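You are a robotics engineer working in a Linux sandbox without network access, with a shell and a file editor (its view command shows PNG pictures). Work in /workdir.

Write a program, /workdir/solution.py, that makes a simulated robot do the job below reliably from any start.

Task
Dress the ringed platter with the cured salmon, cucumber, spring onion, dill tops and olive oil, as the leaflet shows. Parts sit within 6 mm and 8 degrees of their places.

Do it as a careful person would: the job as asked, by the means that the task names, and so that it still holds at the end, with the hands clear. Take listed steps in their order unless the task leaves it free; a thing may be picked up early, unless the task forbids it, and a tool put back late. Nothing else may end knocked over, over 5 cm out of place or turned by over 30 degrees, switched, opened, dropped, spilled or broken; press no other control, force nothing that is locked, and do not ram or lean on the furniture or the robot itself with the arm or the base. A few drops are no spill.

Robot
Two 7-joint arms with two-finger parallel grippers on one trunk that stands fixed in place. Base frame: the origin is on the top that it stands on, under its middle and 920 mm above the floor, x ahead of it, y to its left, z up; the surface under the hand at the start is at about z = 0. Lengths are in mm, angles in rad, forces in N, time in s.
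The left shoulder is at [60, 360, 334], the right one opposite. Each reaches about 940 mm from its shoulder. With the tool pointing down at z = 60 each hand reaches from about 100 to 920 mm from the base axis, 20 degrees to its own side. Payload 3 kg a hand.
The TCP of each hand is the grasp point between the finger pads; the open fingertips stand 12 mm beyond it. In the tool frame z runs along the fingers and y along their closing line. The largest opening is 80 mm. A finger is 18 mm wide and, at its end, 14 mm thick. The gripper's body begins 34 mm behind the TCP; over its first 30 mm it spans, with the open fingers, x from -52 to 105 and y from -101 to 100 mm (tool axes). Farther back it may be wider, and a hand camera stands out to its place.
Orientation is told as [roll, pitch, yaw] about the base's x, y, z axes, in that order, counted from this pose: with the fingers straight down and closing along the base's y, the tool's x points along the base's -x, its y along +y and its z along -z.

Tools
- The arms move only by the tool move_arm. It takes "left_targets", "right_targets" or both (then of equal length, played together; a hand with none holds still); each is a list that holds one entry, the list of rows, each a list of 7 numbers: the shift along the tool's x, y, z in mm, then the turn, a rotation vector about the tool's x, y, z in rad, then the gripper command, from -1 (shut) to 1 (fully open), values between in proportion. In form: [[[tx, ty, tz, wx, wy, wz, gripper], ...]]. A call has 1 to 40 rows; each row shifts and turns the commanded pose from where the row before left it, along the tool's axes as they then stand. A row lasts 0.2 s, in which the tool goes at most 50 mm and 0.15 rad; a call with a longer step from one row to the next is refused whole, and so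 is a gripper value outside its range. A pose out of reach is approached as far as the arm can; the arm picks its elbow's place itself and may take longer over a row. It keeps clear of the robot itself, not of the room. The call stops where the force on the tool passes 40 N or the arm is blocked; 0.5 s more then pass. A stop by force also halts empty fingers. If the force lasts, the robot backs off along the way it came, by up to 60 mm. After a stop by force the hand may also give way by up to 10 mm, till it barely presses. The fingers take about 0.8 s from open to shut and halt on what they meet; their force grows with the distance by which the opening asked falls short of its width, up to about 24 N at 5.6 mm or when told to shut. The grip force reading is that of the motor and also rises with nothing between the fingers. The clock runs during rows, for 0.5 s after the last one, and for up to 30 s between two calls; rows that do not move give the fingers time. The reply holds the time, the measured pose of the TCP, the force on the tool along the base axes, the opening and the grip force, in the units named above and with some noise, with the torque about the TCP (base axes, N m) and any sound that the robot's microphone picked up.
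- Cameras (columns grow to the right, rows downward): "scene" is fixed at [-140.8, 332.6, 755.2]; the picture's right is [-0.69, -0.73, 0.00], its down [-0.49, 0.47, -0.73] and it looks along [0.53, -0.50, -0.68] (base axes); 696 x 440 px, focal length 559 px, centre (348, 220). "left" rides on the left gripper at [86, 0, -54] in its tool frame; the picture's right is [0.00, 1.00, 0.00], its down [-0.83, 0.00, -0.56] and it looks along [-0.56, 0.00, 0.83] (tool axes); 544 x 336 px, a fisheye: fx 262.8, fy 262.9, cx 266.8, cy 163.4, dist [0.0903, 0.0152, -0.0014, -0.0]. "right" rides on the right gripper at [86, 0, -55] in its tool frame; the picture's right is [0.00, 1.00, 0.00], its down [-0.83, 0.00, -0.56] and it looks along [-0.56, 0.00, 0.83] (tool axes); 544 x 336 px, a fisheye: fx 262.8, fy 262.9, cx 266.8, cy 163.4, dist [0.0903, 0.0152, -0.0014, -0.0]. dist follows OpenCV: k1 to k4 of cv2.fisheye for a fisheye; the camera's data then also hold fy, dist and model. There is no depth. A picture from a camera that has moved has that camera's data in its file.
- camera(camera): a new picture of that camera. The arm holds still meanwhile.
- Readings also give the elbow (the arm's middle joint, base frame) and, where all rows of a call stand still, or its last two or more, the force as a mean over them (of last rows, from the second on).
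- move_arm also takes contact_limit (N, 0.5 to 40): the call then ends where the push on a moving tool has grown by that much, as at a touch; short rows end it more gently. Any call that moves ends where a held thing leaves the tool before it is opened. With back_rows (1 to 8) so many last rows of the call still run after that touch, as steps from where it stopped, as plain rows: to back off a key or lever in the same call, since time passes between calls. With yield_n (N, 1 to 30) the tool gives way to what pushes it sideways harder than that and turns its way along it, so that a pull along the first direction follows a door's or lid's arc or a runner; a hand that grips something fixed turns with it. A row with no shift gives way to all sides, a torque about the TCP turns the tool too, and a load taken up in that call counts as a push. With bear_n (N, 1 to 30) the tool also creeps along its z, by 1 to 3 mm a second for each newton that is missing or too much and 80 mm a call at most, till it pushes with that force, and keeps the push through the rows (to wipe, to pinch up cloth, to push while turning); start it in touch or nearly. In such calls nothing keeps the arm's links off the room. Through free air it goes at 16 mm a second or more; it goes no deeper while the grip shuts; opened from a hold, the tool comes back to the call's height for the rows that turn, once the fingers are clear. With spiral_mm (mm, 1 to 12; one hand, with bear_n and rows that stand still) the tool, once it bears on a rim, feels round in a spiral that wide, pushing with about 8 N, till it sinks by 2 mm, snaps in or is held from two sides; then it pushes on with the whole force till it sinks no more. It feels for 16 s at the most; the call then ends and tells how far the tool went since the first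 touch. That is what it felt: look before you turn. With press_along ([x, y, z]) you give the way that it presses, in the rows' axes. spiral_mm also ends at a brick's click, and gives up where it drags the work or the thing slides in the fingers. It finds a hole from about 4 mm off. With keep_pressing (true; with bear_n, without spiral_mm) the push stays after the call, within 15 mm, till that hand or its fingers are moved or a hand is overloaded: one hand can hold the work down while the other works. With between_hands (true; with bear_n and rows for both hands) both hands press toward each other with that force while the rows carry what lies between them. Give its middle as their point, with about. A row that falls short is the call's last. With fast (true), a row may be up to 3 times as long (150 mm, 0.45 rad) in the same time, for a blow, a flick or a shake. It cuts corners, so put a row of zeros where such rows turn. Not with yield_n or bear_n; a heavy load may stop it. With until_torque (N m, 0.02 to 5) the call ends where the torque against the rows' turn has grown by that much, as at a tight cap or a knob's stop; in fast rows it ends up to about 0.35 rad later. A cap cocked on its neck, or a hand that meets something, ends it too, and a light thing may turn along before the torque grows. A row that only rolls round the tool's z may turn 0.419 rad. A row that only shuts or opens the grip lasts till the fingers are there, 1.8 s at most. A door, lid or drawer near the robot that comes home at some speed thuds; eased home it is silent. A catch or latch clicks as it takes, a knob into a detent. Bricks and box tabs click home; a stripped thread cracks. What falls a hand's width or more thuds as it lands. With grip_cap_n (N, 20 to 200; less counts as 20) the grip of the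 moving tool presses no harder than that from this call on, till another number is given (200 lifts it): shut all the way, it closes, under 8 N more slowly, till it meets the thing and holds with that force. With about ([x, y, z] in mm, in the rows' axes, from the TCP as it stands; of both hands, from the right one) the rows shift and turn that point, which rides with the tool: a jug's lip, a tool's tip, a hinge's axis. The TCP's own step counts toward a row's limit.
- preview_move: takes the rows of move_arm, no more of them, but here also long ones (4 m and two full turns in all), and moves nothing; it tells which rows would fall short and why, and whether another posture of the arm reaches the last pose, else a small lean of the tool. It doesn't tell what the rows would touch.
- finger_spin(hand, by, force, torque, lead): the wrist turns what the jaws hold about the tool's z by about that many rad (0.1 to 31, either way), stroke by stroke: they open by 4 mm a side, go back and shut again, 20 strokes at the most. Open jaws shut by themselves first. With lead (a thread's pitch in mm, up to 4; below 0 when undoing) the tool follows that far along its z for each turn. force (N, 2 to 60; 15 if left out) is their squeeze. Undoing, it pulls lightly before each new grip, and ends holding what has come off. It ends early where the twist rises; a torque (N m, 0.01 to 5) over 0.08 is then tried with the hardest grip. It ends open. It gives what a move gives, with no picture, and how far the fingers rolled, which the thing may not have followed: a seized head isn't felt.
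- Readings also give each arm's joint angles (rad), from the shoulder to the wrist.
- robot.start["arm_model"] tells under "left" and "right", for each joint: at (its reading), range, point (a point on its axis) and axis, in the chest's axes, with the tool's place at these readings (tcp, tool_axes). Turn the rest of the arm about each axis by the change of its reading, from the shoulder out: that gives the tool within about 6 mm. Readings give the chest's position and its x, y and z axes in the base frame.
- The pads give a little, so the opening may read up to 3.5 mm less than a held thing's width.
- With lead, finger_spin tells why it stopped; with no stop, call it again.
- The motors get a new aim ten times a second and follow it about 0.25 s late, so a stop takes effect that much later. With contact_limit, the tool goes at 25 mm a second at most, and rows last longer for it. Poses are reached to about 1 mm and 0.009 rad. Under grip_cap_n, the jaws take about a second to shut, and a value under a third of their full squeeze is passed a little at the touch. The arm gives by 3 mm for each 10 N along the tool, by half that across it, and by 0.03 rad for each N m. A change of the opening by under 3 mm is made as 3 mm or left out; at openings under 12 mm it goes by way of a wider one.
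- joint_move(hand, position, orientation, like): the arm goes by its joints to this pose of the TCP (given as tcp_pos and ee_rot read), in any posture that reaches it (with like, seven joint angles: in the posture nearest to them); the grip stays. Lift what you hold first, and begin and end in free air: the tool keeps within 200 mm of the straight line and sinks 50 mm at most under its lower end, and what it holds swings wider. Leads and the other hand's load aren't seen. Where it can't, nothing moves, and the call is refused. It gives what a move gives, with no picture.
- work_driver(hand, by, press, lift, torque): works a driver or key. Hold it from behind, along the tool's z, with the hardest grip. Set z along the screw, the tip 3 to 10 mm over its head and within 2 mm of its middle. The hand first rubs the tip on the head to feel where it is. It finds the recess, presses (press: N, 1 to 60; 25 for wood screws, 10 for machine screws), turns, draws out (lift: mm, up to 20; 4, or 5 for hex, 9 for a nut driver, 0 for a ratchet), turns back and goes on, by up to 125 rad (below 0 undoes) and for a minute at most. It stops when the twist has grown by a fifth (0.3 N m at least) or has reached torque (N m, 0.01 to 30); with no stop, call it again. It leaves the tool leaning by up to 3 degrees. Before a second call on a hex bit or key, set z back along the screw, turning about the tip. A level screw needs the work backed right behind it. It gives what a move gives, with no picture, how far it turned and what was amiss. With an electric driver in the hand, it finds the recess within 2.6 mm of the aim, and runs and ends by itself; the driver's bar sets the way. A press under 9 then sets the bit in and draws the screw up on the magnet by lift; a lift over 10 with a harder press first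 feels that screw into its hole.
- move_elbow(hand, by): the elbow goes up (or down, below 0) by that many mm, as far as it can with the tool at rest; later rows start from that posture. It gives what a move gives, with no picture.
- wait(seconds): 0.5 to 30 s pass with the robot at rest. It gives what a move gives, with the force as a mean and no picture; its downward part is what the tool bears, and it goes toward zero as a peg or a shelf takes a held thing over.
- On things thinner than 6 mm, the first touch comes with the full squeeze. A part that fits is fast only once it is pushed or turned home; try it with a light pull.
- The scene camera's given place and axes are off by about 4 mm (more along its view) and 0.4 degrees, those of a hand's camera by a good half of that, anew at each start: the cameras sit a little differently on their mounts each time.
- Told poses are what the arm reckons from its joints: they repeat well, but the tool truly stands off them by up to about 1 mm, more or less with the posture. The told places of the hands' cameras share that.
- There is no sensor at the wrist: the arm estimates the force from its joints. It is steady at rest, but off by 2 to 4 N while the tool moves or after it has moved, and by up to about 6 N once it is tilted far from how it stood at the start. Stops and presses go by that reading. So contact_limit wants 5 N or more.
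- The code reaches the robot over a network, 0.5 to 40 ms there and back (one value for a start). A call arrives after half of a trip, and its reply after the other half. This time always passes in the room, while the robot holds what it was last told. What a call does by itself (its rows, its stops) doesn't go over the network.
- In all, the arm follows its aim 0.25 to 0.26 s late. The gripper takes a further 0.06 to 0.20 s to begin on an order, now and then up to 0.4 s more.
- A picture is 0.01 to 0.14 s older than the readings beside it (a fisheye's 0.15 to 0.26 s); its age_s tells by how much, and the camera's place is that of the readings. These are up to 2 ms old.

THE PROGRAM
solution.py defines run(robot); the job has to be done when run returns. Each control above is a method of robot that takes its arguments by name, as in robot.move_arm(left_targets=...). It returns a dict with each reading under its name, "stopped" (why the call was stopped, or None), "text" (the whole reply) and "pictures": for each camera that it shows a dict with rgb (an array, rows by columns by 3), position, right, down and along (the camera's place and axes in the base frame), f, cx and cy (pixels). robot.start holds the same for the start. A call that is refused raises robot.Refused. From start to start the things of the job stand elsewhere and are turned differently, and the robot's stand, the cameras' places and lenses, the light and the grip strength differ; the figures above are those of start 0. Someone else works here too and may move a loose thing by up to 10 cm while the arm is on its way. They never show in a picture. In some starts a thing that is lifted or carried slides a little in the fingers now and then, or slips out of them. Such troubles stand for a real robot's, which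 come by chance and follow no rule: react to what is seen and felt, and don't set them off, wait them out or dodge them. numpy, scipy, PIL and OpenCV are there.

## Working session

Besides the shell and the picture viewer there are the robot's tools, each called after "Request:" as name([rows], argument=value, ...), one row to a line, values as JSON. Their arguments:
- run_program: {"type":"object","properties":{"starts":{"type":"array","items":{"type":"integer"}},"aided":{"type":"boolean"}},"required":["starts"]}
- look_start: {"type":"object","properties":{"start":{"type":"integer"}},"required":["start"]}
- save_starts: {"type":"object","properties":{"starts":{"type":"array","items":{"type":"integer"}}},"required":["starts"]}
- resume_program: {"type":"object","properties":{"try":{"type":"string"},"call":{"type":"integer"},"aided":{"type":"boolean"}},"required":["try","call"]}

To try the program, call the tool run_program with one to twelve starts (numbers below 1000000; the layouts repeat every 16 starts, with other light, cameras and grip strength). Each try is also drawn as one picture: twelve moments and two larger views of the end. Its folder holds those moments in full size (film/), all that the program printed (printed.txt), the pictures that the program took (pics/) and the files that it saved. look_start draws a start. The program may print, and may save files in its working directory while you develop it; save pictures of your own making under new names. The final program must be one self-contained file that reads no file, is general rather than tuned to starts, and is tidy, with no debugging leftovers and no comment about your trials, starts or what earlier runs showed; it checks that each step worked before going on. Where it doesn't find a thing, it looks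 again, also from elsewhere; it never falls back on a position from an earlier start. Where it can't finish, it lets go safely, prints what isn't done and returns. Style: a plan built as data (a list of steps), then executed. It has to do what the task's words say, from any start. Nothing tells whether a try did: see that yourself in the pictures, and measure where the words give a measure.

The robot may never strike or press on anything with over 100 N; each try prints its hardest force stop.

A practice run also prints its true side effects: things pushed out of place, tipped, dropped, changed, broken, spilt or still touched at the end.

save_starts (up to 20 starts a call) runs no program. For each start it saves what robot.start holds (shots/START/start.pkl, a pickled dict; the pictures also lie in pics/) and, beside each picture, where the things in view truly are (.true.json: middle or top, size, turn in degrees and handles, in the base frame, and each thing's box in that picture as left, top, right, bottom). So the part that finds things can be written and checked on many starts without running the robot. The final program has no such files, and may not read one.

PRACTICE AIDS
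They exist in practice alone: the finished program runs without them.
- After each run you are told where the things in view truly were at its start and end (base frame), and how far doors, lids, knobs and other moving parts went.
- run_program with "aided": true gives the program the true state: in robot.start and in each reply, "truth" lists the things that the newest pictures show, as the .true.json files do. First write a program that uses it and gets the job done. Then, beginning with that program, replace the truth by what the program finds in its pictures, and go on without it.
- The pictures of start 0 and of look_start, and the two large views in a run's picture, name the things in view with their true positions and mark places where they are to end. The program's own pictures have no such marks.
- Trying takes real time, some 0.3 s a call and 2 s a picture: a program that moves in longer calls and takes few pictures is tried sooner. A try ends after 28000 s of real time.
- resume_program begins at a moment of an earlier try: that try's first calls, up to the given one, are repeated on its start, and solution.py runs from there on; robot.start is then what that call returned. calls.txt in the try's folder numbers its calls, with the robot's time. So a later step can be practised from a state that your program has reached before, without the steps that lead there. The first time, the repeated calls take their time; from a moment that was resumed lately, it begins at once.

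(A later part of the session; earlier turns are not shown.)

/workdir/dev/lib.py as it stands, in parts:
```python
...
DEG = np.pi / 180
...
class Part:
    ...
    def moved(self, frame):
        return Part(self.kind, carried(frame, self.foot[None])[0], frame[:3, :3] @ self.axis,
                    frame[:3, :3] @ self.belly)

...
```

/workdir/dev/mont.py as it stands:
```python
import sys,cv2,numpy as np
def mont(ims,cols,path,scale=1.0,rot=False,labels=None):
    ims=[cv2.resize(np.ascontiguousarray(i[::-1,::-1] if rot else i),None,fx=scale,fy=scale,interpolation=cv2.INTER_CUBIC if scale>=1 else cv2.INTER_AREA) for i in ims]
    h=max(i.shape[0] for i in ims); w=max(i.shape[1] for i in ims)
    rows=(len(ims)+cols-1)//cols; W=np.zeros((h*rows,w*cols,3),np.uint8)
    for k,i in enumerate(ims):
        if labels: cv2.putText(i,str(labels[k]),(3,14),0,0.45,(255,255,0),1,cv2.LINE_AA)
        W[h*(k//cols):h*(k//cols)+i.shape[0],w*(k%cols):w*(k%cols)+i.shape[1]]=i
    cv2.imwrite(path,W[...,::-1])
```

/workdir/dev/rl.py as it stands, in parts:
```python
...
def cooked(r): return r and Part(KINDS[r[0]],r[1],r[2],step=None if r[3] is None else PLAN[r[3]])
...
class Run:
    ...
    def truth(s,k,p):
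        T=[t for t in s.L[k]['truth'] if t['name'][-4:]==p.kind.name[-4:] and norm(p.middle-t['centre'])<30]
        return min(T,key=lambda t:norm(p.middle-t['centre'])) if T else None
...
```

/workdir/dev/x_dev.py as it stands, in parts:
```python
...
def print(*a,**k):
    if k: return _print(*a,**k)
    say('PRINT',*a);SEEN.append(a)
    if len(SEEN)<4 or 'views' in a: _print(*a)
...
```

Request:
run_program(starts=[80,81,82,84,85,86,87,88,89,90,93,94], aided=true)

```text
start 80: the program ran to its end; ended at 1687 s after 1253 calls; force stops 0; side effects: none; picture: runs/036_start80/film.png
truly, at the start (base frame, mm): ringed platter middle [350.0, -220.0, 7.0], turned -90.0 degrees; cucumber cup middle [212.0, 59.0, 21.0], turned -90.0 degrees; salmon roll middle [254.0, -463.0, 23.0], turned -114.0 degrees; dill top middle [574.0, 72.0, 6.0], turned 127.0 degrees; cucumber ribbon curl middle [411.0, 10.0, 14.0], turned 14.0 degrees; spring onion brush middle [495.0, 38.0, 37.0], turned -90.0 degrees; cucumber cup middle [322.0, -66.0, 17.0], turned -176.0 degrees; salmon roll middle [186.0, -335.0, 14.0], turned 8.0 degrees; dill top middle [501.0, -139.0, 6.0], turned 79.0 degrees; cucumber ribbon curl middle [193.0, -112.0, 19.0], turned 158.0 degrees; spring onion brush middle [495.0, -26.0, 37.0], turned -90.0 degrees; cucumber cup middle [181.0, -247.0, 13.0], turned 95.0 degrees; salmon roll middle [469.0, -391.0, 15.0], turned 18.0 degrees; dill top middle [493.0, -328.0, 6.0], turned 35.0 degrees; cucumber ribbon curl middle [345.0, -1.0, 14.0], turned 5.0 degrees; spring onion brush middle [495.0, -90.0, 37.0], turned -90.0 degrees
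truly, at the end (base frame, mm): ringed platter middle [350.0, -220.0, 7.0], turned -90.0 degrees; cucumber cup middle [319.0, -279.0, 22.0], turned 11.0 degrees; salmon roll middle [317.0, -279.0, 33.0], turned 14.0 degrees; dill top middle [312.0, -278.0, 54.0], turned -160.0 degrees; cucumber ribbon curl middle [385.0, -279.0, 23.0], turned -17.0 degrees; spring onion brush middle [384.0, -280.0, 41.0], turned -130.0 degrees; cucumber cup middle [421.0, -220.0, 22.0], turned -129.0 degrees; salmon roll middle [315.0, -161.0, 33.0], turned -145.0 degrees; dill top middle [414.0, -220.0, 53.0], turned -151.0 degrees; cucumber ribbon curl middle [280.0, -222.0, 23.0], turned -108.0 degrees; spring onion brush middle [281.0, -222.0, 41.0], turned 63.0 degrees; cucumber cup middle [314.0, -162.0, 22.0], turned -157.0 degrees; salmon roll middle [419.0, -220.0, 33.0], turned 42.0 degrees; dill top middle [320.0, -159.0, 54.0], turned 50.0 degrees; cucumber ribbon curl middle [385.0, -162.0, 23.0], turned -37.0 degrees; spring onion brush middle [384.0, -162.0, 41.0], turned -95.0 degrees
the salmon roll on ring 3: it has slipped out of the fingers
227 views 2027 s

start 81: the program ran to its end; ended at 1628 s after 1194 calls; force stops 0; side effects: none; picture: runs/036_start81/film.png
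truly, at the start (base frame, mm): ringed platter middle [350.0, -120.0, 7.0], turned -90.0 degrees; cucumber cup middle [175.0, -95.0, 13.0], turned -100.0 degrees; salmon roll middle [248.0, -438.0, 15.0], turned 76.0 degrees; dill top middle [548.0, 189.0, 6.0], turned 168.0 degrees; cucumber ribbon curl middle [273.0, 159.0, 22.0], turned -90.0 degrees; spring onion brush middle [495.0, 138.0, 37.0], turned -90.0 degrees; cucumber cup middle [190.0, 149.0, 21.0], turned -101.0 degrees; salmon roll middle [203.0, -200.0, 15.0], turned -179.0 degrees; dill top middle [393.0, 139.0, 6.0], turned 6.0 degrees; cucumber ribbon curl middle [337.0, 94.0, 14.0], turned -174.0 degrees; spring onion brush middle [495.0, 74.0, 37.0], turned -90.0 degrees; cucumber cup middle [420.0, 41.0, 13.0], turned -56.0 degrees; salmon roll middle [242.0, -323.0, 23.0], turned -83.0 degrees; dill top middle [512.0, -203.0, 6.0], turned -102.0 degrees; cucumber ribbon curl middle [378.0, -281.0, 22.0], turned 80.0 degrees; spring onion brush middle [495.0, 10.0, 37.0], turned -90.0 degrees
truly, at the end (base frame, mm): ringed platter middle [350.0, -120.0, 7.0], turned -90.0 degrees; cucumber cup middle [318.0, -61.0, 22.0], turned 3.0 degrees; salmon roll middle [248.0, -438.0, 15.0], turned 76.0 degrees; dill top middle [548.0, 189.0, 6.0], turned 168.0 degrees; cucumber ribbon curl middle [384.0, -178.0, 23.0], turned -144.0 degrees; spring onion brush middle [385.0, -178.0, 41.0], turned -119.0 degrees; cucumber cup middle [190.0, 149.0, 21.0], turned -101.0 degrees; salmon roll middle [420.0, -118.0, 33.0], turned -164.0 degrees; dill top middle [313.0, -61.0, 54.0], turned -140.0 degrees; cucumber ribbon curl middle [383.0, -62.0, 23.0], turned -127.0 degrees; spring onion brush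 middle [282.0, -121.0, 41.0], turned -109.0 degrees; cucumber cup middle [420.0, -119.0, 22.0], turned -66.0 degrees; salmon roll middle [318.0, -61.0, 33.0], turned -28.0 degrees; dill top middle [415.0, -116.0, 53.0], turned 180.0 degrees; cucumber ribbon curl middle [282.0, -120.0, 23.0], turned 108.0 degrees; spring onion brush middle [383.0, -62.0, 41.0], turned -85.0 degrees
the cucumber cup on ring 5: no cucumber cup is to be seen
the cucumber cup on ring 5: no cucumber cup is to be seen
the cucumber cup on ring 5: no cucumber cup is to be seen
274 views 1966 s

start 82: the program ran to its end; ended at 2272 s after 1648 calls; force stops 0; side effects: none; picture: runs/036_start82/film.png
truly, at the start (base frame, mm): ringed platter middle [350.0, -70.0, 7.0], turned -90.0 degrees; cucumber cup middle [212.0, 209.0, 21.0], turned -90.0 degrees; salmon roll middle [175.0, -121.0, 15.0], turned 57.0 degrees; dill top middle [621.0, 189.0, 6.0], turned -107.0 degrees; cucumber ribbon curl middle [189.0, -42.0, 14.0], turned 118.0 degrees; spring onion brush middle [477.0, 207.0, 37.0], turned -88.0 degrees; cucumber cup middle [380.0, 193.0, 13.0], turned -138.0 degrees; salmon roll middle [413.0, -228.0, 14.0], turned -81.0 degrees; dill top middle [504.0, -18.0, 6.0], turned 155.0 degrees; cucumber ribbon curl middle [273.0, 145.0, 22.0], turned -20.0 degrees; spring onion brush middle [479.0, 143.0, 37.0], turned -88.0 degrees; cucumber cup middle [212.0, 81.0, 21.0], turned -40.0 degrees; salmon roll middle [495.0, -94.0, 15.0], turned 44.0 degrees; dill top middle [504.0, -151.0, 6.0], turned -12.0 degrees; cucumber ribbon curl middle [273.0, 81.0, 22.0], turned 50.0 degrees; spring onion brush middle [481.0, 79.0, 37.0], turned -88.0 degrees
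truly, at the end (base frame, mm): ringed platter middle [350.0, -70.0, 7.0], turned -90.0 degrees; cucumber cup middle [317.0, -128.0, 22.0], turned 20.0 degrees; salmon roll middle [319.0, -12.0, 33.0], turned 163.0 degrees; dill top middle [507.0, 367.0, 18.0], turned -70.0 degrees; cucumber ribbon curl middle [281.0, -70.0, 23.0], turned 87.0 degrees; spring onion brush middle [384.0, -129.0, 41.0], turned -127.0 degrees; cucumber cup middle [318.0, -11.0, 22.0], turned -155.0 degrees; salmon roll middle [319.0, -128.0, 33.0], turned 58.0 degrees; dill top middle [417.0, -64.0, 54.0], turned 176.0 degrees; cucumber ribbon curl middle [384.0, -129.0, 23.0], turned -26.0 degrees; spring onion brush middle [282.0, -70.0, 41.0], turned -93.0 degrees; cucumber cup middle [421.0, -68.0, 22.0], turned -66.0 degrees; salmon roll middle [421.0, -68.0, 33.0], turned 44.0 degrees; dill top middle [314.0, -13.0, 54.0], turned -140.0 degrees; cucumber ribbon curl middle [383.0, -10.0, 23.0], turned 42.0 degrees; spring onion brush middle [384.0, -11.0, 41.0], turned -89.0 degrees
the salmon roll on ring 3: it has slipped out of the fingers
the dill top on ring 5: no dill top is to be seen
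the dill top on ring 5: no dill top is to be seen
341 views 2692 s

start 84: the program ran to its end; ended at 1610 s after 1220 calls; force stops 0; side effects: none; picture: runs/036_start84/film.png
truly, at the start (base frame, mm): ringed platter middle [350.0, -120.0, 7.0], turned -90.0 degrees; cucumber cup middle [212.0, 159.0, 21.0], turned -90.0 degrees; salmon roll middle [172.0, -257.0, 15.0], turned -176.0 degrees; dill top middle [630.0, 136.0, 6.0], turned -85.0 degrees; cucumber ribbon curl middle [379.0, 67.0, 14.0], turned -179.0 degrees; spring onion brush middle [495.0, 138.0, 37.0], turned -90.0 degrees; cucumber cup middle [212.0, 95.0, 21.0], turned -65.0 degrees; salmon roll middle [184.0, -403.0, 15.0], turned 93.0 degrees; dill top middle [518.0, -60.0, 6.0], turned 107.0 degrees; cucumber ribbon curl middle [189.0, -140.0, 14.0], turned -68.0 degrees; spring onion brush middle [495.0, 74.0, 37.0], turned -90.0 degrees; cucumber cup middle [183.0, 3.0, 21.0], turned -160.0 degrees; salmon roll middle [271.0, -439.0, 15.0], turned 116.0 degrees; dill top middle [442.0, 192.0, 6.0], turned -34.0 degrees; cucumber ribbon curl middle [311.0, 50.0, 20.0], turned -58.0 degrees; spring onion brush middle [495.0, 10.0, 37.0], turned -90.0 degrees
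truly, at the end (base frame, mm): ringed platter middle [350.0, -120.0, 7.0], turned -90.0 degrees; cucumber cup middle [319.0, -179.0, 22.0], turned -119.0 degrees; salmon roll middle [317.0, -63.0, 33.0], turned 130.0 degrees; dill top middle [313.0, -180.0, 54.0], turned -150.0 degrees; cucumber ribbon curl middle [384.0, -61.0, 23.0], turned -156.0 degrees; spring onion brush middle [384.0, -180.0, 41.0], turned -130.0 degrees; cucumber cup middle [318.0, -62.0, 22.0], turned -57.0 degrees; salmon roll middle [317.0, -179.0, 33.0], turned 80.0 degrees; dill top middle [416.0, -122.0, 53.0], turned -121.0 degrees; cucumber ribbon curl middle [282.0, -120.0, 23.0], turned 24.0 degrees; spring onion brush middle [282.0, -120.0, 41.0], turned -89.0 degrees; cucumber cup middle [421.0, -119.0, 22.0], turned 108.0 degrees; salmon roll middle [421.0, -119.0, 33.0], turned 22.0 degrees; dill top middle [311.0, -64.0, 53.0], turned -141.0 degrees; cucumber ribbon curl middle [384.0, -179.0, 23.0], turned 128.0 degrees; spring onion brush middle [384.0, -60.0, 41.0], turned -79.0 degrees
the salmon roll on ring 1: the fingers met something on their way to the salmon roll
the salmon roll on ring 3: the right arm refused a move: it found no way there; nothing moved
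216 views 1940 s

start 85: the program ran to its end; ended at 1474 s after 1044 calls; force stops 0; side effects: none; picture: runs/036_start85/film.png
truly, at the start (base frame, mm): ringed platter middle [350.0, -120.0, 7.0], turned -90.0 degrees; cucumber cup middle [364.0, 144.0, 13.0], turned 175.0 degrees; salmon roll middle [179.0, -99.0, 15.0], turned 8.0 degrees; dill top middle [428.0, 149.0, 6.0], turned -105.0 degrees; cucumber ribbon curl middle [409.0, 71.0, 14.0], turned 41.0 degrees; spring onion brush middle [495.0, 138.0, 37.0], turned -90.0 degrees; cucumber cup middle [191.0, 129.0, 21.0], turned 127.0 degrees; salmon roll middle [176.0, -186.0, 15.0], turned -40.0 degrees; dill top middle [591.0, 118.0, 6.0], turned 120.0 degrees; cucumber ribbon curl middle [273.0, 95.0, 22.0], turned -20.0 degrees; spring onion brush middle [495.0, 74.0, 37.0], turned -90.0 degrees; cucumber cup middle [212.0, 31.0, 21.0], turned -40.0 degrees; salmon roll middle [514.0, -209.0, 15.0], turned 169.0 degrees; dill top middle [443.0, -309.0, 6.0], turned -94.0 degrees; cucumber ribbon curl middle [273.0, 31.0, 22.0], turned 50.0 degrees; spring onion brush middle [495.0, 10.0, 37.0], turned -90.0 degrees
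truly, at the end (base frame, mm): ringed platter middle [350.0, -120.0, 7.0], turned -90.0 degrees; cucumber cup middle [318.0, -61.0, 22.0], turned -144.0 degrees; salmon roll middle [318.0, -62.0, 33.0], turned 22.0 degrees; dill top middle [313.0, -63.0, 54.0], turned -141.0 degrees; cucumber ribbon curl middle [385.0, -62.0, 23.0], turned 74.0 degrees; spring onion brush middle [386.0, -179.0, 41.0], turned -110.0 degrees; cucumber cup middle [319.0, -178.0, 22.0], turned 69.0 degrees; salmon roll middle [317.0, -178.0, 33.0], turned -46.0 degrees; dill top middle [312.0, -176.0, 54.0], turned -171.0 degrees; cucumber ribbon curl middle [385.0, -179.0, 23.0], turned -49.0 degrees; spring onion brush middle [282.0, -121.0, 41.0], turned -115.0 degrees; cucumber cup middle [421.0, -120.0, 22.0], turned -85.0 degrees; salmon roll middle [420.0, -119.0, 33.0], turned 179.0 degrees; dill top middle [417.0, -114.0, 54.0], turned 159.0 degrees; cucumber ribbon curl middle [281.0, -120.0, 23.0], turned 0.0 degrees; spring onion brush middle [386.0, -62.0, 41.0], turned -79.0 degrees
216 views 1945 s

start 86: the program ran to its end; ended at 1535 s after 1167 calls; force stops 0; side effects: none; picture: runs/036_start86/film.png
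truly, at the start (base frame, mm): ringed platter middle [350.0, -320.0, 7.0], turned -90.0 degrees; cucumber cup middle [193.0, -296.0, 13.0], turned -80.0 degrees; salmon roll middle [304.0, -565.0, 23.0], turned 128.0 degrees; dill top middle [425.0, -144.0, 6.0], turned -48.0 degrees; cucumber ribbon curl middle [357.0, -138.0, 14.0], turned -79.0 degrees; spring onion brush middle [509.0, -48.0, 37.0], turned -89.0 degrees; cucumber cup middle [173.0, -83.0, 19.0], turned 103.0 degrees; salmon roll middle [186.0, -406.0, 15.0], turned -117.0 degrees; dill top middle [433.0, -51.0, 6.0], turned 95.0 degrees; cucumber ribbon curl middle [342.0, -58.0, 14.0], turned 106.0 degrees; spring onion brush middle [510.0, -112.0, 37.0], turned -89.0 degrees; cucumber cup middle [174.0, -162.0, 20.0], turned -74.0 degrees; salmon roll middle [495.0, -596.0, 15.0], turned -75.0 degrees; dill top middle [527.0, -269.0, 6.0], turned 154.0 degrees; cucumber ribbon curl middle [273.0, -169.0, 22.0], turned 50.0 degrees; spring onion brush middle [511.0, -176.0, 37.0], turned -89.0 degrees
truly, at the end (base frame, mm): ringed platter middle [350.0, -320.0, 7.0], turned -90.0 degrees; cucumber cup middle [319.0, -379.0, 22.0], turned -84.0 degrees; salmon roll middle [319.0, -261.0, 33.0], turned -8.0 degrees; dill top middle [314.0, -262.0, 54.0], turned -151.0 degrees; cucumber ribbon curl middle [385.0, -261.0, 23.0], turned -112.0 degrees; spring onion brush middle [385.0, -379.0, 41.0], turned -137.0 degrees; cucumber cup middle [319.0, -261.0, 22.0], turned -72.0 degrees; salmon roll middle [418.0, -319.0, 33.0], turned -44.0 degrees; dill top middle [314.0, -374.0, 54.0], turned 160.0 degrees; cucumber ribbon curl middle [384.0, -379.0, 23.0], turned 93.0 degrees; spring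 onion brush middle [283.0, -321.0, 41.0], turned -125.0 degrees; cucumber cup middle [418.0, -318.0, 22.0], turned -64.0 degrees; salmon roll middle [317.0, -379.0, 33.0], turned 139.0 degrees; dill top middle [412.0, -319.0, 54.0], turned -140.0 degrees; cucumber ribbon curl middle [282.0, -320.0, 23.0], turned 13.0 degrees; spring onion brush middle [384.0, -261.0, 41.0], turned -82.0 degrees
229 views 1904 s

start 87: the program ran to its end; ended at 1746 s after 1243 calls; force stops 0; side effects: none; picture: runs/036_start87/film.png
truly, at the start (base frame, mm): ringed platter middle [350.0, -120.0, 7.0], turned -90.0 degrees; cucumber cup middle [212.0, 159.0, 21.0], turned -90.0 degrees; salmon roll middle [425.0, -298.0, 14.0], turned 92.0 degrees; dill top middle [506.0, 168.0, 41.0], turned -94.0 degrees; cucumber ribbon curl middle [341.0, 154.0, 14.0], turned -17.0 degrees; spring onion brush middle [506.0, 140.0, 37.0], turned -93.0 degrees; cucumber cup middle [212.0, 95.0, 21.0], turned -65.0 degrees; salmon roll middle [498.0, -376.0, 15.0], turned 55.0 degrees; dill top middle [434.0, 158.0, 6.0], turned 5.0 degrees; cucumber ribbon curl middle [418.0, 63.0, 14.0], turned -52.0 degrees; spring onion brush middle [503.0, 76.0, 37.0], turned -93.0 degrees; cucumber cup middle [187.0, -82.0, 13.0], turned -96.0 degrees; salmon roll middle [502.0, -220.0, 15.0], turned -72.0 degrees; dill top middle [598.0, 103.0, 6.0], turned -131.0 degrees; cucumber ribbon curl middle [175.0, -183.0, 14.0], turned 128.0 degrees; spring onion brush middle [499.0, 12.0, 37.0], turned -93.0 degrees
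truly, at the end (base frame, mm): ringed platter middle [350.0, -120.0, 7.0], turned -90.0 degrees; cucumber cup middle [319.0, -179.0, 22.0], turned -132.0 degrees; salmon roll middle [319.0, -61.0, 33.0], turned -113.0 degrees; dill top middle [313.0, -62.0, 54.0], turned -133.0 degrees; cucumber ribbon curl middle [383.0, -180.0, 23.0], turned -106.0 degrees; spring onion brush middle [383.0, -180.0, 41.0], turned 2.0 degrees; cucumber cup middle [318.0, -61.0, 22.0], turned -75.0 degrees; salmon roll middle [318.0, -178.0, 33.0], turned 93.0 degrees; dill top middle [413.0, -121.0, 54.0], turned -131.0 degrees; cucumber ribbon curl middle [383.0, -61.0, 23.0], turned -12.0 degrees; spring onion brush middle [283.0, -121.0, 41.0], turned -99.0 degrees; cucumber cup middle [420.0, -119.0, 22.0], turned -95.0 degrees; salmon roll middle [419.0, -119.0, 33.0], turned -62.0 degrees; dill top middle [313.0, -176.0, 54.0], turned -160.0 degrees; cucumber ribbon curl middle [282.0, -120.0, 23.0], turned -47.0 degrees; spring onion brush middle [382.0, -61.0, 41.0], turned -100.0 degrees
the salmon roll on ring 3: the right arm stopped (right hand): the held thing left the tool; the commanded pose is now the measured one
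the salmon roll on ring 3: the right hand cannot set its part down as it holds it
the salmon roll on ring 3: the right hand cannot set its part down as it holds it
246 views 2202 s

start 88: the program ran to its end; ended at 1435 s after 1068 calls; force stops 0; side effects: none; picture: runs/036_start88/film.png
truly, at the start (base frame, mm): ringed platter middle [350.0, -170.0, 7.0], turned -90.0 degrees; salmon roll middle [191.0, -461.0, 19.0], turned -120.0 degrees; dill top middle [512.0, -97.0, 6.0], turned 22.0 degrees; cucumber ribbon curl middle [620.0, 89.0, 14.0], turned 120.0 degrees; spring onion brush middle [498.0, 112.0, 37.0], turned -88.0 degrees; cucumber cup middle [425.0, -1.0, 13.0], turned 41.0 degrees; salmon roll middle [510.0, -307.0, 15.0], turned 73.0 degrees; dill top middle [391.0, 90.0, 6.0], turned 115.0 degrees; cucumber ribbon curl middle [304.0, 36.0, 22.0], turned -94.0 degrees; spring onion brush middle [500.0, 48.0, 37.0], turned -88.0 degrees; salmon roll middle [454.0, -426.0, 15.0], turned 60.0 degrees; dill top middle [501.0, -185.0, 6.0], turned -20.0 degrees; cucumber ribbon curl middle [188.0, -270.0, 14.0], turned -155.0 degrees; spring onion brush middle [503.0, -16.0, 37.0], turned -88.0 degrees; olive oil dish middle [314.0, -446.0, 22.0], turned -36.0 degrees; leaflet middle [664.0, -190.0, 133.0], turned -90.0 degrees
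truly, at the end (base frame, mm): ringed platter middle [350.0, -170.0, 7.0], turned -90.0 degrees; cucumber cup middle [317.0, -228.0, 22.0], turned 142.0 degrees; salmon roll middle [317.0, -228.0, 33.0], turned -157.0 degrees; dill top middle [315.0, -115.0, 54.0], turned -110.0 degrees; cucumber ribbon curl middle [384.0, -229.0, 23.0], turned 43.0 degrees; spring onion brush middle [384.0, -229.0, 41.0], turned -113.0 degrees; cucumber cup middle [421.0, -169.0, 22.0], turned 33.0 degrees; salmon roll middle [420.0, -170.0, 33.0], turned 89.0 degrees; dill top middle [311.0, -226.0, 53.0], turned -170.0 degrees; cucumber ribbon curl middle [384.0, -111.0, 23.0], turned -92.0 degrees; spring onion brush middle [284.0, -170.0, 41.0], turned 24.0 degrees; cucumber cup middle [318.0, -110.0, 22.0], turned 123.0 degrees; salmon roll middle [318.0, -112.0, 33.0], turned 129.0 degrees; dill top middle [415.0, -167.0, 53.0], turned -180.0 degrees; cucumber ribbon curl middle [284.0, -170.0, 23.0], turned -23.0 degrees; spring onion brush middle [384.0, -111.0, 41.0], turned -97.0 degrees
209 views 1812 s

start 89: the program ran to its end; ended at 1616 s after 1199 calls; force stops 0; side effects: none; picture: runs/036_start89/film.png
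truly, at the start (base frame, mm): ringed platter middle [350.0, -220.0, 7.0], turned -90.0 degrees; cucumber cup middle [212.0, 59.0, 21.0], turned -90.0 degrees; salmon roll middle [510.0, -367.0, 15.0], turned -37.0 degrees; dill top middle [598.0, 102.0, 6.0], turned 103.0 degrees; cucumber ribbon curl middle [389.0, -32.0, 14.0], turned 86.0 degrees; spring onion brush middle [495.0, 38.0, 37.0], turned -90.0 degrees; cucumber cup middle [176.0, -227.0, 13.0], turned -109.0 degrees; salmon roll middle [191.0, -299.0, 15.0], turned -73.0 degrees; dill top middle [466.0, 70.0, 22.0], turned 31.0 degrees; cucumber ribbon curl middle [313.0, -13.0, 19.0], turned 60.0 degrees; spring onion brush middle [495.0, -26.0, 37.0], turned -90.0 degrees; cucumber cup middle [212.0, -69.0, 21.0], turned -40.0 degrees; salmon roll middle [277.0, -538.0, 14.0], turned -179.0 degrees; dill top middle [596.0, 14.0, 6.0], turned -180.0 degrees; cucumber ribbon curl middle [516.0, -184.0, 14.0], turned 109.0 degrees; spring onion brush middle [495.0, -90.0, 37.0], turned -90.0 degrees
truly, at the end (base frame, mm): ringed platter middle [350.0, -220.0, 7.0], turned -90.0 degrees; cucumber cup middle [316.0, -281.0, 22.0], turned 17.0 degrees; salmon roll middle [420.0, -220.0, 33.0], turned -16.0 degrees; dill top middle [311.0, -280.0, 54.0], turned -160.0 degrees; cucumber ribbon curl middle [383.0, -161.0, 23.0], turned 56.0 degrees; spring onion brush middle [384.0, -279.0, 41.0], turned -135.0 degrees; cucumber cup middle [420.0, -220.0, 22.0], turned 77.0 degrees; salmon roll middle [316.0, -282.0, 33.0], turned -3.0 degrees; dill top middle [416.0, -219.0, 54.0], turned 164.0 degrees; cucumber ribbon curl middle [281.0, -220.0, 23.0], turned 61.0 degrees; spring onion brush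 middle [282.0, -221.0, 41.0], turned 79.0 degrees; cucumber cup middle [318.0, -160.0, 22.0], turned -25.0 degrees; salmon roll middle [317.0, -161.0, 33.0], turned 60.0 degrees; dill top middle [312.0, -162.0, 54.0], turned -140.0 degrees; cucumber ribbon curl middle [384.0, -279.0, 23.0], turned 141.0 degrees; spring onion brush middle [384.0, -161.0, 41.0], turned -89.0 degrees
the salmon roll on ring 3: the fingers met something on their way to the salmon roll
the dill top on ring 1: it has shifted in the fingers
215 views 2023 s

start 90: the program ran to its end; ended at 1527 s after 1107 calls; force stops 0; side effects: none; picture: runs/036_start90/film.png
truly, at the start (base frame, mm): ringed platter middle [350.0, -120.0, 7.0], turned -90.0 degrees; cucumber cup middle [269.0, 145.0, 21.0], turned 144.0 degrees; salmon roll middle [500.0, -216.0, 15.0], turned -93.0 degrees; dill top middle [624.0, 143.0, 6.0], turned -67.0 degrees; cucumber ribbon curl middle [348.0, 132.0, 14.0], turned 114.0 degrees; spring onion brush middle [506.0, 143.0, 37.0], turned -88.0 degrees; cucumber cup middle [168.0, 8.0, 18.0], turned 116.0 degrees; salmon roll middle [354.0, -317.0, 23.0], turned 173.0 degrees; dill top middle [418.0, 124.0, 6.0], turned 13.0 degrees; cucumber ribbon curl middle [516.0, -99.0, 14.0], turned 142.0 degrees; spring onion brush middle [509.0, 79.0, 37.0], turned -88.0 degrees; cucumber cup middle [186.0, -146.0, 13.0], turned -37.0 degrees; salmon roll middle [490.0, -289.0, 15.0], turned -11.0 degrees; dill top middle [403.0, 64.0, 6.0], turned -83.0 degrees; cucumber ribbon curl middle [271.0, 55.0, 22.0], turned 34.0 degrees; spring onion brush middle [511.0, 15.0, 37.0], turned -88.0 degrees
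truly, at the end (base frame, mm): ringed platter middle [350.0, -120.0, 7.0], turned -90.0 degrees; cucumber cup middle [316.0, -61.0, 22.0], turned 146.0 degrees; salmon roll middle [420.0, -119.0, 33.0], turned -93.0 degrees; dill top middle [314.0, -174.0, 53.0], turned 165.0 degrees; cucumber ribbon curl middle [382.0, -179.0, 23.0], turned 55.0 degrees; spring onion brush middle [382.0, -180.0, 41.0], turned -110.0 degrees; cucumber cup middle [420.0, -119.0, 22.0], turned 167.0 degrees; salmon roll middle [318.0, -62.0, 33.0], turned 175.0 degrees; dill top middle [312.0, -63.0, 54.0], turned -140.0 degrees; cucumber ribbon curl middle [384.0, -62.0, 23.0], turned 170.0 degrees; spring onion brush middle [282.0, -120.0, 41.0], turned -78.0 degrees; cucumber cup middle [318.0, -179.0, 22.0], turned -122.0 degrees; salmon roll middle [319.0, -178.0, 33.0], turned 26.0 degrees; dill top middle [415.0, -116.0, 53.0], turned 174.0 degrees; cucumber ribbon curl middle [282.0, -121.0, 23.0], turned -36.0 degrees; spring onion brush middle [384.0, -61.0, 41.0], turned -72.0 degrees
223 views 1904 s

start 93: the program ran to its end; ended at 2046 s after 1438 calls; force stops 0; side effects: none; picture: runs/036_start93/film.png
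truly, at the start (base frame, mm): ringed platter middle [350.0, -120.0, 7.0], turned -90.0 degrees; cucumber cup middle [212.0, 159.0, 21.0], turned -90.0 degrees; salmon roll middle [183.0, -313.0, 23.0], turned -119.0 degrees; dill top middle [596.0, 86.0, 6.0], turned 79.0 degrees; cucumber ribbon curl middle [420.0, 134.0, 14.0], turned 51.0 degrees; spring onion brush middle [495.0, 138.0, 37.0], turned -90.0 degrees; cucumber cup middle [212.0, 95.0, 21.0], turned -65.0 degrees; salmon roll middle [426.0, -305.0, 15.0], turned 102.0 degrees; dill top middle [339.0, 148.0, 6.0], turned 43.0 degrees; cucumber ribbon curl middle [394.0, 53.0, 14.0], turned -173.0 degrees; spring onion brush middle [495.0, 74.0, 37.0], turned -90.0 degrees; cucumber cup middle [189.0, -72.0, 13.0], turned -80.0 degrees; salmon roll middle [512.0, -102.0, 15.0], turned 33.0 degrees; dill top middle [612.0, 193.0, 6.0], turned 138.0 degrees; cucumber ribbon curl middle [320.0, 43.0, 18.0], turned -99.0 degrees; spring onion brush middle [495.0, 10.0, 37.0], turned -90.0 degrees
truly, at the end (base frame, mm): ringed platter middle [350.0, -120.0, 7.0], turned -90.0 degrees; cucumber cup middle [319.0, -60.0, 22.0], turned -116.0 degrees; salmon roll middle [320.0, -180.0, 33.0], turned 159.0 degrees; dill top middle [416.0, -116.0, 54.0], turned 178.0 degrees; cucumber ribbon curl middle [383.0, -178.0, 23.0], turned 56.0 degrees; spring onion brush middle [384.0, -178.0, 41.0], turned -123.0 degrees; cucumber cup middle [421.0, -119.0, 22.0], turned -90.0 degrees; salmon roll middle [317.0, -62.0, 33.0], turned 139.0 degrees; dill top middle [312.0, -63.0, 54.0], turned -140.0 degrees; cucumber ribbon curl middle [383.0, -61.0, 23.0], turned -154.0 degrees; spring onion brush middle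 [282.0, -120.0, 41.0], turned -94.0 degrees; cucumber cup middle [319.0, -179.0, 22.0], turned -145.0 degrees; salmon roll middle [421.0, -119.0, 33.0], turned 68.0 degrees; dill top middle [350.0, -222.0, 20.0], turned 76.0 degrees; cucumber ribbon curl middle [281.0, -119.0, 23.0], turned 92.0 degrees; spring onion brush middle [383.0, -60.0, 41.0], turned -70.0 degrees
the dill top on ring 5: it has shifted in the fingers
the dill top on ring 5: it has shifted in the fingers
the dill top on ring 5: no clear way for the left arm
307 views 2549 s

start 94: the program ran to its end; ended at 1732 s after 1247 calls; force stops 0; side effects: none; picture: runs/036_start94/film.png
truly, at the start (base frame, mm): ringed platter middle [350.0, -170.0, 7.0], turned -90.0 degrees; cucumber cup middle [212.0, 109.0, 21.0], turned -90.0 degrees; salmon roll middle [171.0, -335.0, 15.0], turned 32.0 degrees; dill top middle [537.0, 42.0, 6.0], turned -31.0 degrees; cucumber ribbon curl middle [273.0, 109.0, 22.0], turned -90.0 degrees; spring onion brush middle [495.0, 88.0, 37.0], turned -90.0 degrees; cucumber cup middle [176.0, -6.0, 21.0], turned 72.0 degrees; salmon roll middle [180.0, -445.0, 15.0], turned 158.0 degrees; dill top middle [680.0, 84.0, 6.0], turned -67.0 degrees; cucumber ribbon curl middle [321.0, 10.0, 18.0], turned -15.0 degrees; spring onion brush middle [495.0, 24.0, 37.0], turned -90.0 degrees; cucumber cup middle [411.0, 39.0, 13.0], turned -31.0 degrees; salmon roll middle [360.0, -433.0, 23.0], turned -172.0 degrees; dill top middle [454.0, 135.0, 6.0], turned 173.0 degrees; cucumber ribbon curl middle [178.0, -157.0, 14.0], turned -107.0 degrees; spring onion brush middle [495.0, -40.0, 37.0], turned -90.0 degrees
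truly, at the end (base frame, mm): ringed platter middle [350.0, -170.0, 7.0], turned -90.0 degrees; cucumber cup middle [319.0, -228.0, 22.0], turned 20.0 degrees; salmon roll middle [318.0, -112.0, 33.0], turned -29.0 degrees; dill top middle [313.0, -226.0, 53.0], turned -170.0 degrees; cucumber ribbon curl middle [385.0, -230.0, 23.0], turned -160.0 degrees; spring onion brush middle [385.0, -229.0, 41.0], turned -111.0 degrees; cucumber cup middle [317.0, -111.0, 22.0], turned -148.0 degrees; salmon roll middle [318.0, -228.0, 33.0], turned -93.0 degrees; dill top middle [313.0, -112.0, 54.0], turned -150.0 degrees; cucumber ribbon curl middle [384.0, -111.0, 23.0], turned 48.0 degrees; spring onion brush middle [282.0, -170.0, 41.0], turned 90.0 degrees; cucumber cup middle [419.0, -169.0, 22.0], turned -41.0 degrees; salmon roll middle [419.0, -170.0, 33.0], turned -124.0 degrees; dill top middle [413.0, -169.0, 54.0], turned -160.0 degrees; cucumber ribbon curl middle [281.0, -170.0, 23.0], turned -93.0 degrees; spring onion brush middle [385.0, -111.0, 41.0], turned -80.0 degrees
the cucumber cup on ring 5: the cucumber cup is not where it was
the dill top on ring 1: no hand can take the dill top where it is
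the dill top on ring 5: no hand can take the dill top where it is
232 views 2157 s
```

```bash
cd /workdir/dev; cat > s.py <<'E'
"summary of the dill steps of a batch"
import re,glob,sys
for f in sorted(glob.glob(f'/workdir/runs/{sys.argv[1]}*/dev.txt')):
    on=False;out=[];rel=[];low=[]
    for l in open(f):
        l=re.sub(r' +',' ',l).replace('[ ','[').replace(' ]',']')
        if ' == ' in l: on='dill' in l
        if not on: continue
        m=re.search(r'plan (\w)\w+ (\w{4})\w* cost \S+ lean (\S+) axis (\S+)',l)
        if m: out.append(['S' if m[2]=='Seat' else 'o',m[4],'',''])
        m=re.search(r'squeeze ask (\S+) gap (\S+) F (\S+)',l)
        if m:
            out[-1][2]=f'{float(m[2]):.0f}/{float(m[3]):.0f}'
            if float(m[3])>12: out[-1][3]+='H'
        if 'PRINT' in l and 'slipped' in l: out[-1][3]+='SLIP'
        if 'PRINT' in l and 'shifted' in l: out[-1][3]+='sh'
        if 'PRINT' in l and 'missed' in l: out[-1][3]+='miss'
        if 'left the tool' in l and 'STOP' in l: out[-1][3]+='L'
        m=re.search(r'lowered (.*)',l)
        if m: low.append(m[1])
        m=re.search(r'(v\d+) before (.*)',l)
        if m: rel.append(m[1]+' '+out[-1][2]+' '+'|'.join(low[-2:]*(len(sys.argv)>2)+[m[2]]))
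        m=re.search(r'release (\w).* spin (-?\d+)',l)
        if m and rel and 'sp' not in rel[-1]: rel[-1]+=f' {m[1]} sp{m[2]}'
        m=re.search(r'after (.*)',l)
        if m: rel[-1]+=' -> '+m[1].split(' s T')[0]
    print(f.split('/')[-2],' '.join(f'{a}{b}:{c}{d}' for a,b,c,d in out))
    for r in rel: print(' ',r.replace(' z33','').replace('s T0 [','s[').replace(' z54','').replace('d T','T').replace(' [','['))
E
python3 s.py 036 1
```

```text
036_start80 o-76:27/3LH S-36:30/3 o-75:31/3H S-36:30/3 S-42:30/3
  v194 30/3 T1[0.5 -2.1] z55 s[-2.5 -0.1]|T2[3.5 -1.1] z53 s[-1.5 -0.1]|T5[5.6 -1.1] s[-0.5 -0.1] r sp-151 -> T6[5.6 -1.1] z53
  v210 30/3 T0[-0.2 -1.8] z58 s[-2.7 0.1]|T0[1.4 -0.3] s[-2.7 0.1]|T3[4. 0.9] s[-1.4 0.7] r sp-150 -> T4[4. 0.9]
  v222 30/3 T0[-0.1 -2.] z56 s[-3.6 0.4]|T0[1.7 -0.7] s[-1.4 -0.3]|T5[4.6 -0.2] s[-0.4 -0.1] l sp-150 -> T6[4.6 -0.2]
036_start81 S-54:30/3 S-42:30/3
  v257 30/3 T2[0.3 -3.9] z56 s[-2.9 -2.3]|T2[2. -2.9] s[-2.1 -1.8]|T6[3.8 -1.9] z55 s[-0.7 -2.1] l sp-149 -> T8[4.6 -1.4] z53
  v269 30/3 T2[-0.9 -1.5] z55 s[-2.6 0.9]|T2[1.4 0.2] s[-2.6 0.8]|T2[3.3 -0.2] s[-1.6 0.7] r sp-149 -> T3[3.3 -0.2]
036_start82 o-72:26/8 S-42:30/3LHLHLL o-73:33/9 S-36:30/3LHLHL o65:26/4
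  v220 30/3 T2[0.5 -4.6] s[-1.9 -2.5]|T1[2.2 -3.6] s[-1.9 -2.5]|T4[1.4 -4.1] z55 s[-1.9 -2.5] l sp-151 -> T7[3.6 -4.]
  v236 30/3 T1[-2.4 0.2] z57 s[-4.3 0.5]|T1[-0.4 -0.2] s[-4.3 0.5]|T4[1.7 0.5] s[-3.2 1.3] r sp-149 -> T6[1.9 1.4]
036_start84 o-84:29/3 S-42:30/6L o67:26/3HLHLH S-36:30/3 o-81:33/6 S-42:29/6LH
  v179 30/6 T1[-0.2 -0.5] z55 s[-3.6 1.5]|T1[1.2 -0.2] s[-3.6 1.4]|T5[2.6 0.2] z55 s[-2.8 0.9] r sp-151 -> T7[3.1 1.1] z53
  v195 30/3 T1[0.2 0.3] z56 s[-2.6 1.8]|T1[1.3 1.1] s[-1.5 2.6]|T3[2.6 2.9] s[-0.5 2.4] r sp-151 -> T7[4.6 2.6] z53
  v211 29/6 T1[0.1 -2.5] z56 s[-3.9 0.5]|T1[2.1 -1.4] s[-1.9 0.5]|T4[4.1 -1.5] s[-0.9 0.5] r sp-148 -> T7[3.1 1.5]
036_start85 S-48:30/4 S-42:30/4 S-42:30/4
  v187 30/4 T1[0.7 -4.2] z55 s[-1.4 -3.7]|T1[2.9 -4.7] s[-0.8 -2.9]|T3[5. -3.8] s[-0.2 -2.2] l sp-151 -> T5[5.6 -3.1]
  v199 30/4 T0[0.2 -0.4] z56 s[-2.6 1.1]|T1[2.3 0.2] s[-1.6 0.9]|T4[3.5 1.1] s[-1.6 0.9] r sp-151 -> T4[3.5 1.1]
  v211 30/4 T2[1. -1.9] z56 s[-2.9 -0.2]|T2[2.8 -1.3] s[-2. 0.2]|T6[5.1 -1.5] s[-0.3 -1.4] l sp-151 -> T6[5.1 -1.5]
036_start86 o97:26/3 S-48:30/3 o-78:30/3 S-36:30/4 S-54:30/3
  v196 30/3 T1[1.4 -4.1] z57 s[-2.2 -1.4]|T2[3.5 -3.5] s[-2.2 -1.4]|T5[5.7 -2.8] z53 s[-0.2 -1.7] r sp-148 -> T5[5.7 -2.8]
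  v212 30/4 T1[-1.9 -3.9] z56 s[-3.9 -0.9]|T0[1.1 -1.9] s[-3.9 -0.8]|T3[2.1 -2.9] s[-2.9 -0.8] l sp-149 -> T4[2.1 -1.9]
  v224 30/3 T1[0. -2.5] z55 s[-2.1 -2.]|T0[2.9 -2.3] s[-1.5 -1.2]|T4[5. -2.8] s[-0.1 -1.1] r sp-147 -> T6[5.7 -2.]
036_start87 o83:32/3 S-42:30/3 S6:29/3L S-54:30/3shsh S-42:30/3
  v203 30/3 T1[0.6 -2.2] z57 s[-2.9 0.1]|T1[3.1 -1.] z55 s[-1. -0.6]|T5[4.4 -0.4] s[-1. -0.6] r sp-151 -> T6[5.3 -0.7]
  v215 29/3 T1[-2.5 -1.9] z55 s[-3.3 0.8]|T1[-0.3 -2.] s[-3.3 0.8]|T7[2.4 -1.3] s[-3.3 0.8] r sp17 -> T8[2.4 -1.3]
  v241 30/3 T2[-0.2 -5.8] z57 s[-2.9 -2.2]|T2[1.6 -4.5] s[-0.9 -1.9]|T3[4.4 -3.] s[-0.9 -1.9] l sp-147 -> T3[4.4 -3.]
036_start88 o75:32/4 S-42:30/4L o-76:31/4 S-30:30/6 S-48:30/4
  v176 30/4 T1[-0.9 -2.9] z56 s[-3.6 -2.2]|T0[1.7 -1.4] s[-2.8 -1.7]|T5[3.1 -1.8] z55 s[-1.9 -1.2] l sp-150 -> T7[3.9 -1.3] z53
  v192 30/6 T1[-1.2 2.1] s[-4. 1.8]|T1[1.6 2.3] s[-3.4 2.6]|T3[3.7 3.2] s[-1.2 2.1] r sp-151 -> T3[3. 2.4]
  v204 30/4 T4[1.4 -1.6] z56 s[-2.7 -2.]|T4[3.3 -0.9] s[-1.2 -0.4]|T9[5.5 -1.2] z53 s[-0.8 -1.4] l sp-150 -> T9[5.5 -1.2] z53
036_start89 o-103:24/3LH S-54:24/9HLHLHLHLLsh S-42:29/8L S-42:30/9L
  v186 24/9 T1[-2.8 -3.8] z57 s[-4. 0.5]|T1[-0.8 -4.1] z55 s[-3. 0.3]|T5[1.5 -2.5] z53 s[-2. 0.1] r sp-180 -> T6[1.7 -1.5]
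  v198 29/8 T1[0.9 -0.5] z57 s[-4. 0.4]|T1[2. 0.3] s[-3.1 0.2]|T4[4. -0.] z53 s T1[-1.1 -0.1] r sp-149 -> T4[4. -0.]
  v210 30/9 T0[1. 0.1] z57 s[-2.5 2.5]|T0[2.8 1.4] s[-1.5 2.7]|T3[4.7 1.8] s[-0.5 2.8] l sp-149 -> T3[4.7 1.8]
036_start90 S-54:30/3 S-42:30/3 o-92:31/4 S-54:30/4
  v190 30/3 T1[1. -2.8] z56 s[-2.4 -1.4]|T1[1.8 -2.2] s[-1.5 -0.9]|T5[4. -1.9] s[-1. -1.7] l sp-154 -> T9[4.9 -1.3] z53
  v202 30/3 T1[0.4 1.] z56 s[-1.7 0.4]|T1[1.4 0.8] z55 s[-1.5 1.3]|T4[4.5 1.3] s[-1.5 1.3] r sp-151 -> T6[4.5 1.3]
  v218 30/4 T3[0.7 -3.2] z57 s[-2.8 -2.5]|T3[2.8 -2.5] z55 s[-1.4 -2.5]|T7[3.5 -1.8] z53 s[-1.4 -2.5] l sp-155 -> T8[4.9 -1.8] z53
036_start93 o115:25/4 S-42:30/4 S-36:30/3 S-48:30/3shsh S-42:30/4misssh
  v207 30/4 T1[-1.1 -2.9] s[-3.3 -3.1]|T1[1.1 -2.8] s[-3.3 -3.1]|T4[2.5 -3.1] s[-2.5 -2.6] l sp-150 -> T6[3.4 -2.6]
  v219 30/3 T0[-1.4 0.2] z57 s[-4.4 0.7]|T0[0.7 0.8] z55 s[-2.2 1.3]|T4[3.8 1.3] s[-2.2 1.3] r sp-150 -> T4[3.8 1.3]
  v299 30/4 s[-4.1 -2.1]|s[-4.1 -2.1]|s[-4.1 -2.1] -> s[-4.1 -2.1]
036_start94 S-54:30/4 o-91:32/3 S-36:30/4 o90:3/1 o77:29/4 o77:30/4 S-54:30/4
  v184 30/4 T1[-0.9 -2.3] z56 s[-3. -1.6]|T2[2.1 -1.8] s[-3. -1.6]|T4[3.9 -0.5] s[-2. -1.5] l sp-150 -> T6[4.9 -0.3]
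  v200 30/4 T1[-1.2 -0.2] z57 s[-2.2 0.8]|T1[-0.2 -0.2] s[-2.2 0.8]|T2[2.8 0.8] s[-2.2 0.8] l sp-149 -> T4[2.8 0.8]
  v227 30/4 T1[-0.7 -4.5] z55 s[-3.6 -2.4]|T2[0.8 -2.9] s[-3.6 -2.4]|T6[3.6 -1.9] s[-1.8 -1.7] l sp-151 -> T8[3.6 -1.9] z53
```

```bash
cd /workdir/dev; cat > t38.py <<'E'
from rl import *
for n,v in ((81,257),(82,220),(84,179),(88,176),(90,190),(80,194),(80,210)):
    r=Run(f'036_start{n}');print(n,end=' ')
    for k in (v-3,v-2,v-1):
        e=r.L[k];a=[a for a in e['arms'].values() if a['load']][0];p=cooked(a['load']).moved(a['tool']);t=r.truth(k,p)
        print(p.foot,'t%.1f'%(p.tilt/DEG),t['centre'],t['tilt'],t['yaw'],end=' | ')
    print()
print(t)
E
PYTHONPATH=.:$PYTHONPATH python3 t38.py | sed 's/\.0//g'; grep -B12 "v257 before" ../runs/036_start81/dev.txt | cut -c1-140
```

```text
81 [ 421.2 -119.5   55.3] t0.3 [420, -117, 90] 1 179 | [ 422.  -118.5   41.3] t0.1 [421, -116, 76] 2 179 | [ 422.  -118.5   41.3] t0.1 [421, -116, 76] 2 179 | 
82 [421.7 -68.1  54.8] t0.3 [420, -66, 88] 3 180 | [420.7 -68.4  40.8] t0.3 [419, -66, 72] 3 180 | [420.7 -68.4  40.8] t0.3 [419, -66, 72] 3 180 | 
84 [ 422.2 -118.    55.6] t0.1 [418, -118, 92] 1 -121 | [ 422.8 -118.1   42.6] t0.5 [419, -119, 78] 2 -121 | [ 422.8 -118.1   42.6] t0.5 [419, -119, 78] 2 -121 | 
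88 [ 421.2 -170.    55.6] t0.2 [419, -168, 90] 3 180 | [ 421.3 -170.    41.8] t0.2 [419, -168, 76] 1 179 | [ 421.3 -170.    41.8] t0.2 [419, -168, 76] 1 179 | 
90 [ 420.4 -120.2   56.3] t0.1 [419, -118, 93] 1 175 | [ 421.6 -119.9   42.7] t0.1 [420, -117, 79] 1 175 | [ 421.6 -119.9   42.7] t0.1 [420, -117, 79] 1 175 | 
80 [ 419.8 -220.8   55.5] t0.1 [418, -219, 90] 1 -151 | [ 420.1 -219.4   41.5] t0.1 [418, -218, 76] 1 -151 | [ 420.1 -219.4   41.5] t0.1 [418, -218, 76] 1 -151 | 
80 [ 314.3 -162.2   57. ] t0.5 [317, -162, 92] 1 49 | [ 315.4 -162.1   42.3] t0.3 [317, -162, 78] 0 49 | [ 315.4 -162.1   42.3] t0.3 [317, -162, 78] 0 49 | 
{'name': 'dill top', 'centre': [317, -162, 78], 'size': [30, 32, 72], 'yaw': 49, 'tilt': 0, 'foot_top_z': [42, 114]}
  1401 v251   setback in travel no clear way for the right arm
  1401 v251   setback in travel_to_any no clear way for the right arm
  1432 v253  fit measure_load moved [-1.8  0.1  0. ] 2 deg a0.87  top [ 421.7 -118.8  109.3] t2 | err [ 2.7 -1.8  0.3] T2 [-0.3 -0.4 -0.3] [
  1434 v253 move short [-0.3 -0.4 -0.8] F 2.5
  1436 v255  fit measure_load moved [ 0.3 -0.3  0. ] 1 deg a0.76  top [ 422.4 -119.6   91.5] t1 | err [ 2.4 -2.6  1.5] T1 [-0.2 -0.4 -0.3] [
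  1438 v255 move short [-1.   0.1 -0.5] F 2.8
  1440 v255 move short [ 0.5  0.6 -0.1] F 3.1
  1442 v257  fit measure_load moved [-0.1  0.2  0.1] 1 deg a0.69  top [ 422.5 -118.    77.2] t1 | err [ 1.5 -2.   1.2] T2 [-0.2 -0.4 -0.3] [
  1444 v257 lowered d T2 [ 0.3 -3.9] z56 s T0 [-2.9 -2.3] z33
  1447 v257 lowered d T2 [ 2.  -2.9] z54 s T0 [-2.1 -1.8] z33
  1449 v257 move short [0.9 0.2 0.7] F 2.4
  1451 v257 move short [ 0.2 -1.   0.1] F 1.9
  1451 v257 before d T6 [ 3.8 -1.9] z55 s T0 [-0.7 -2.1] z33
```

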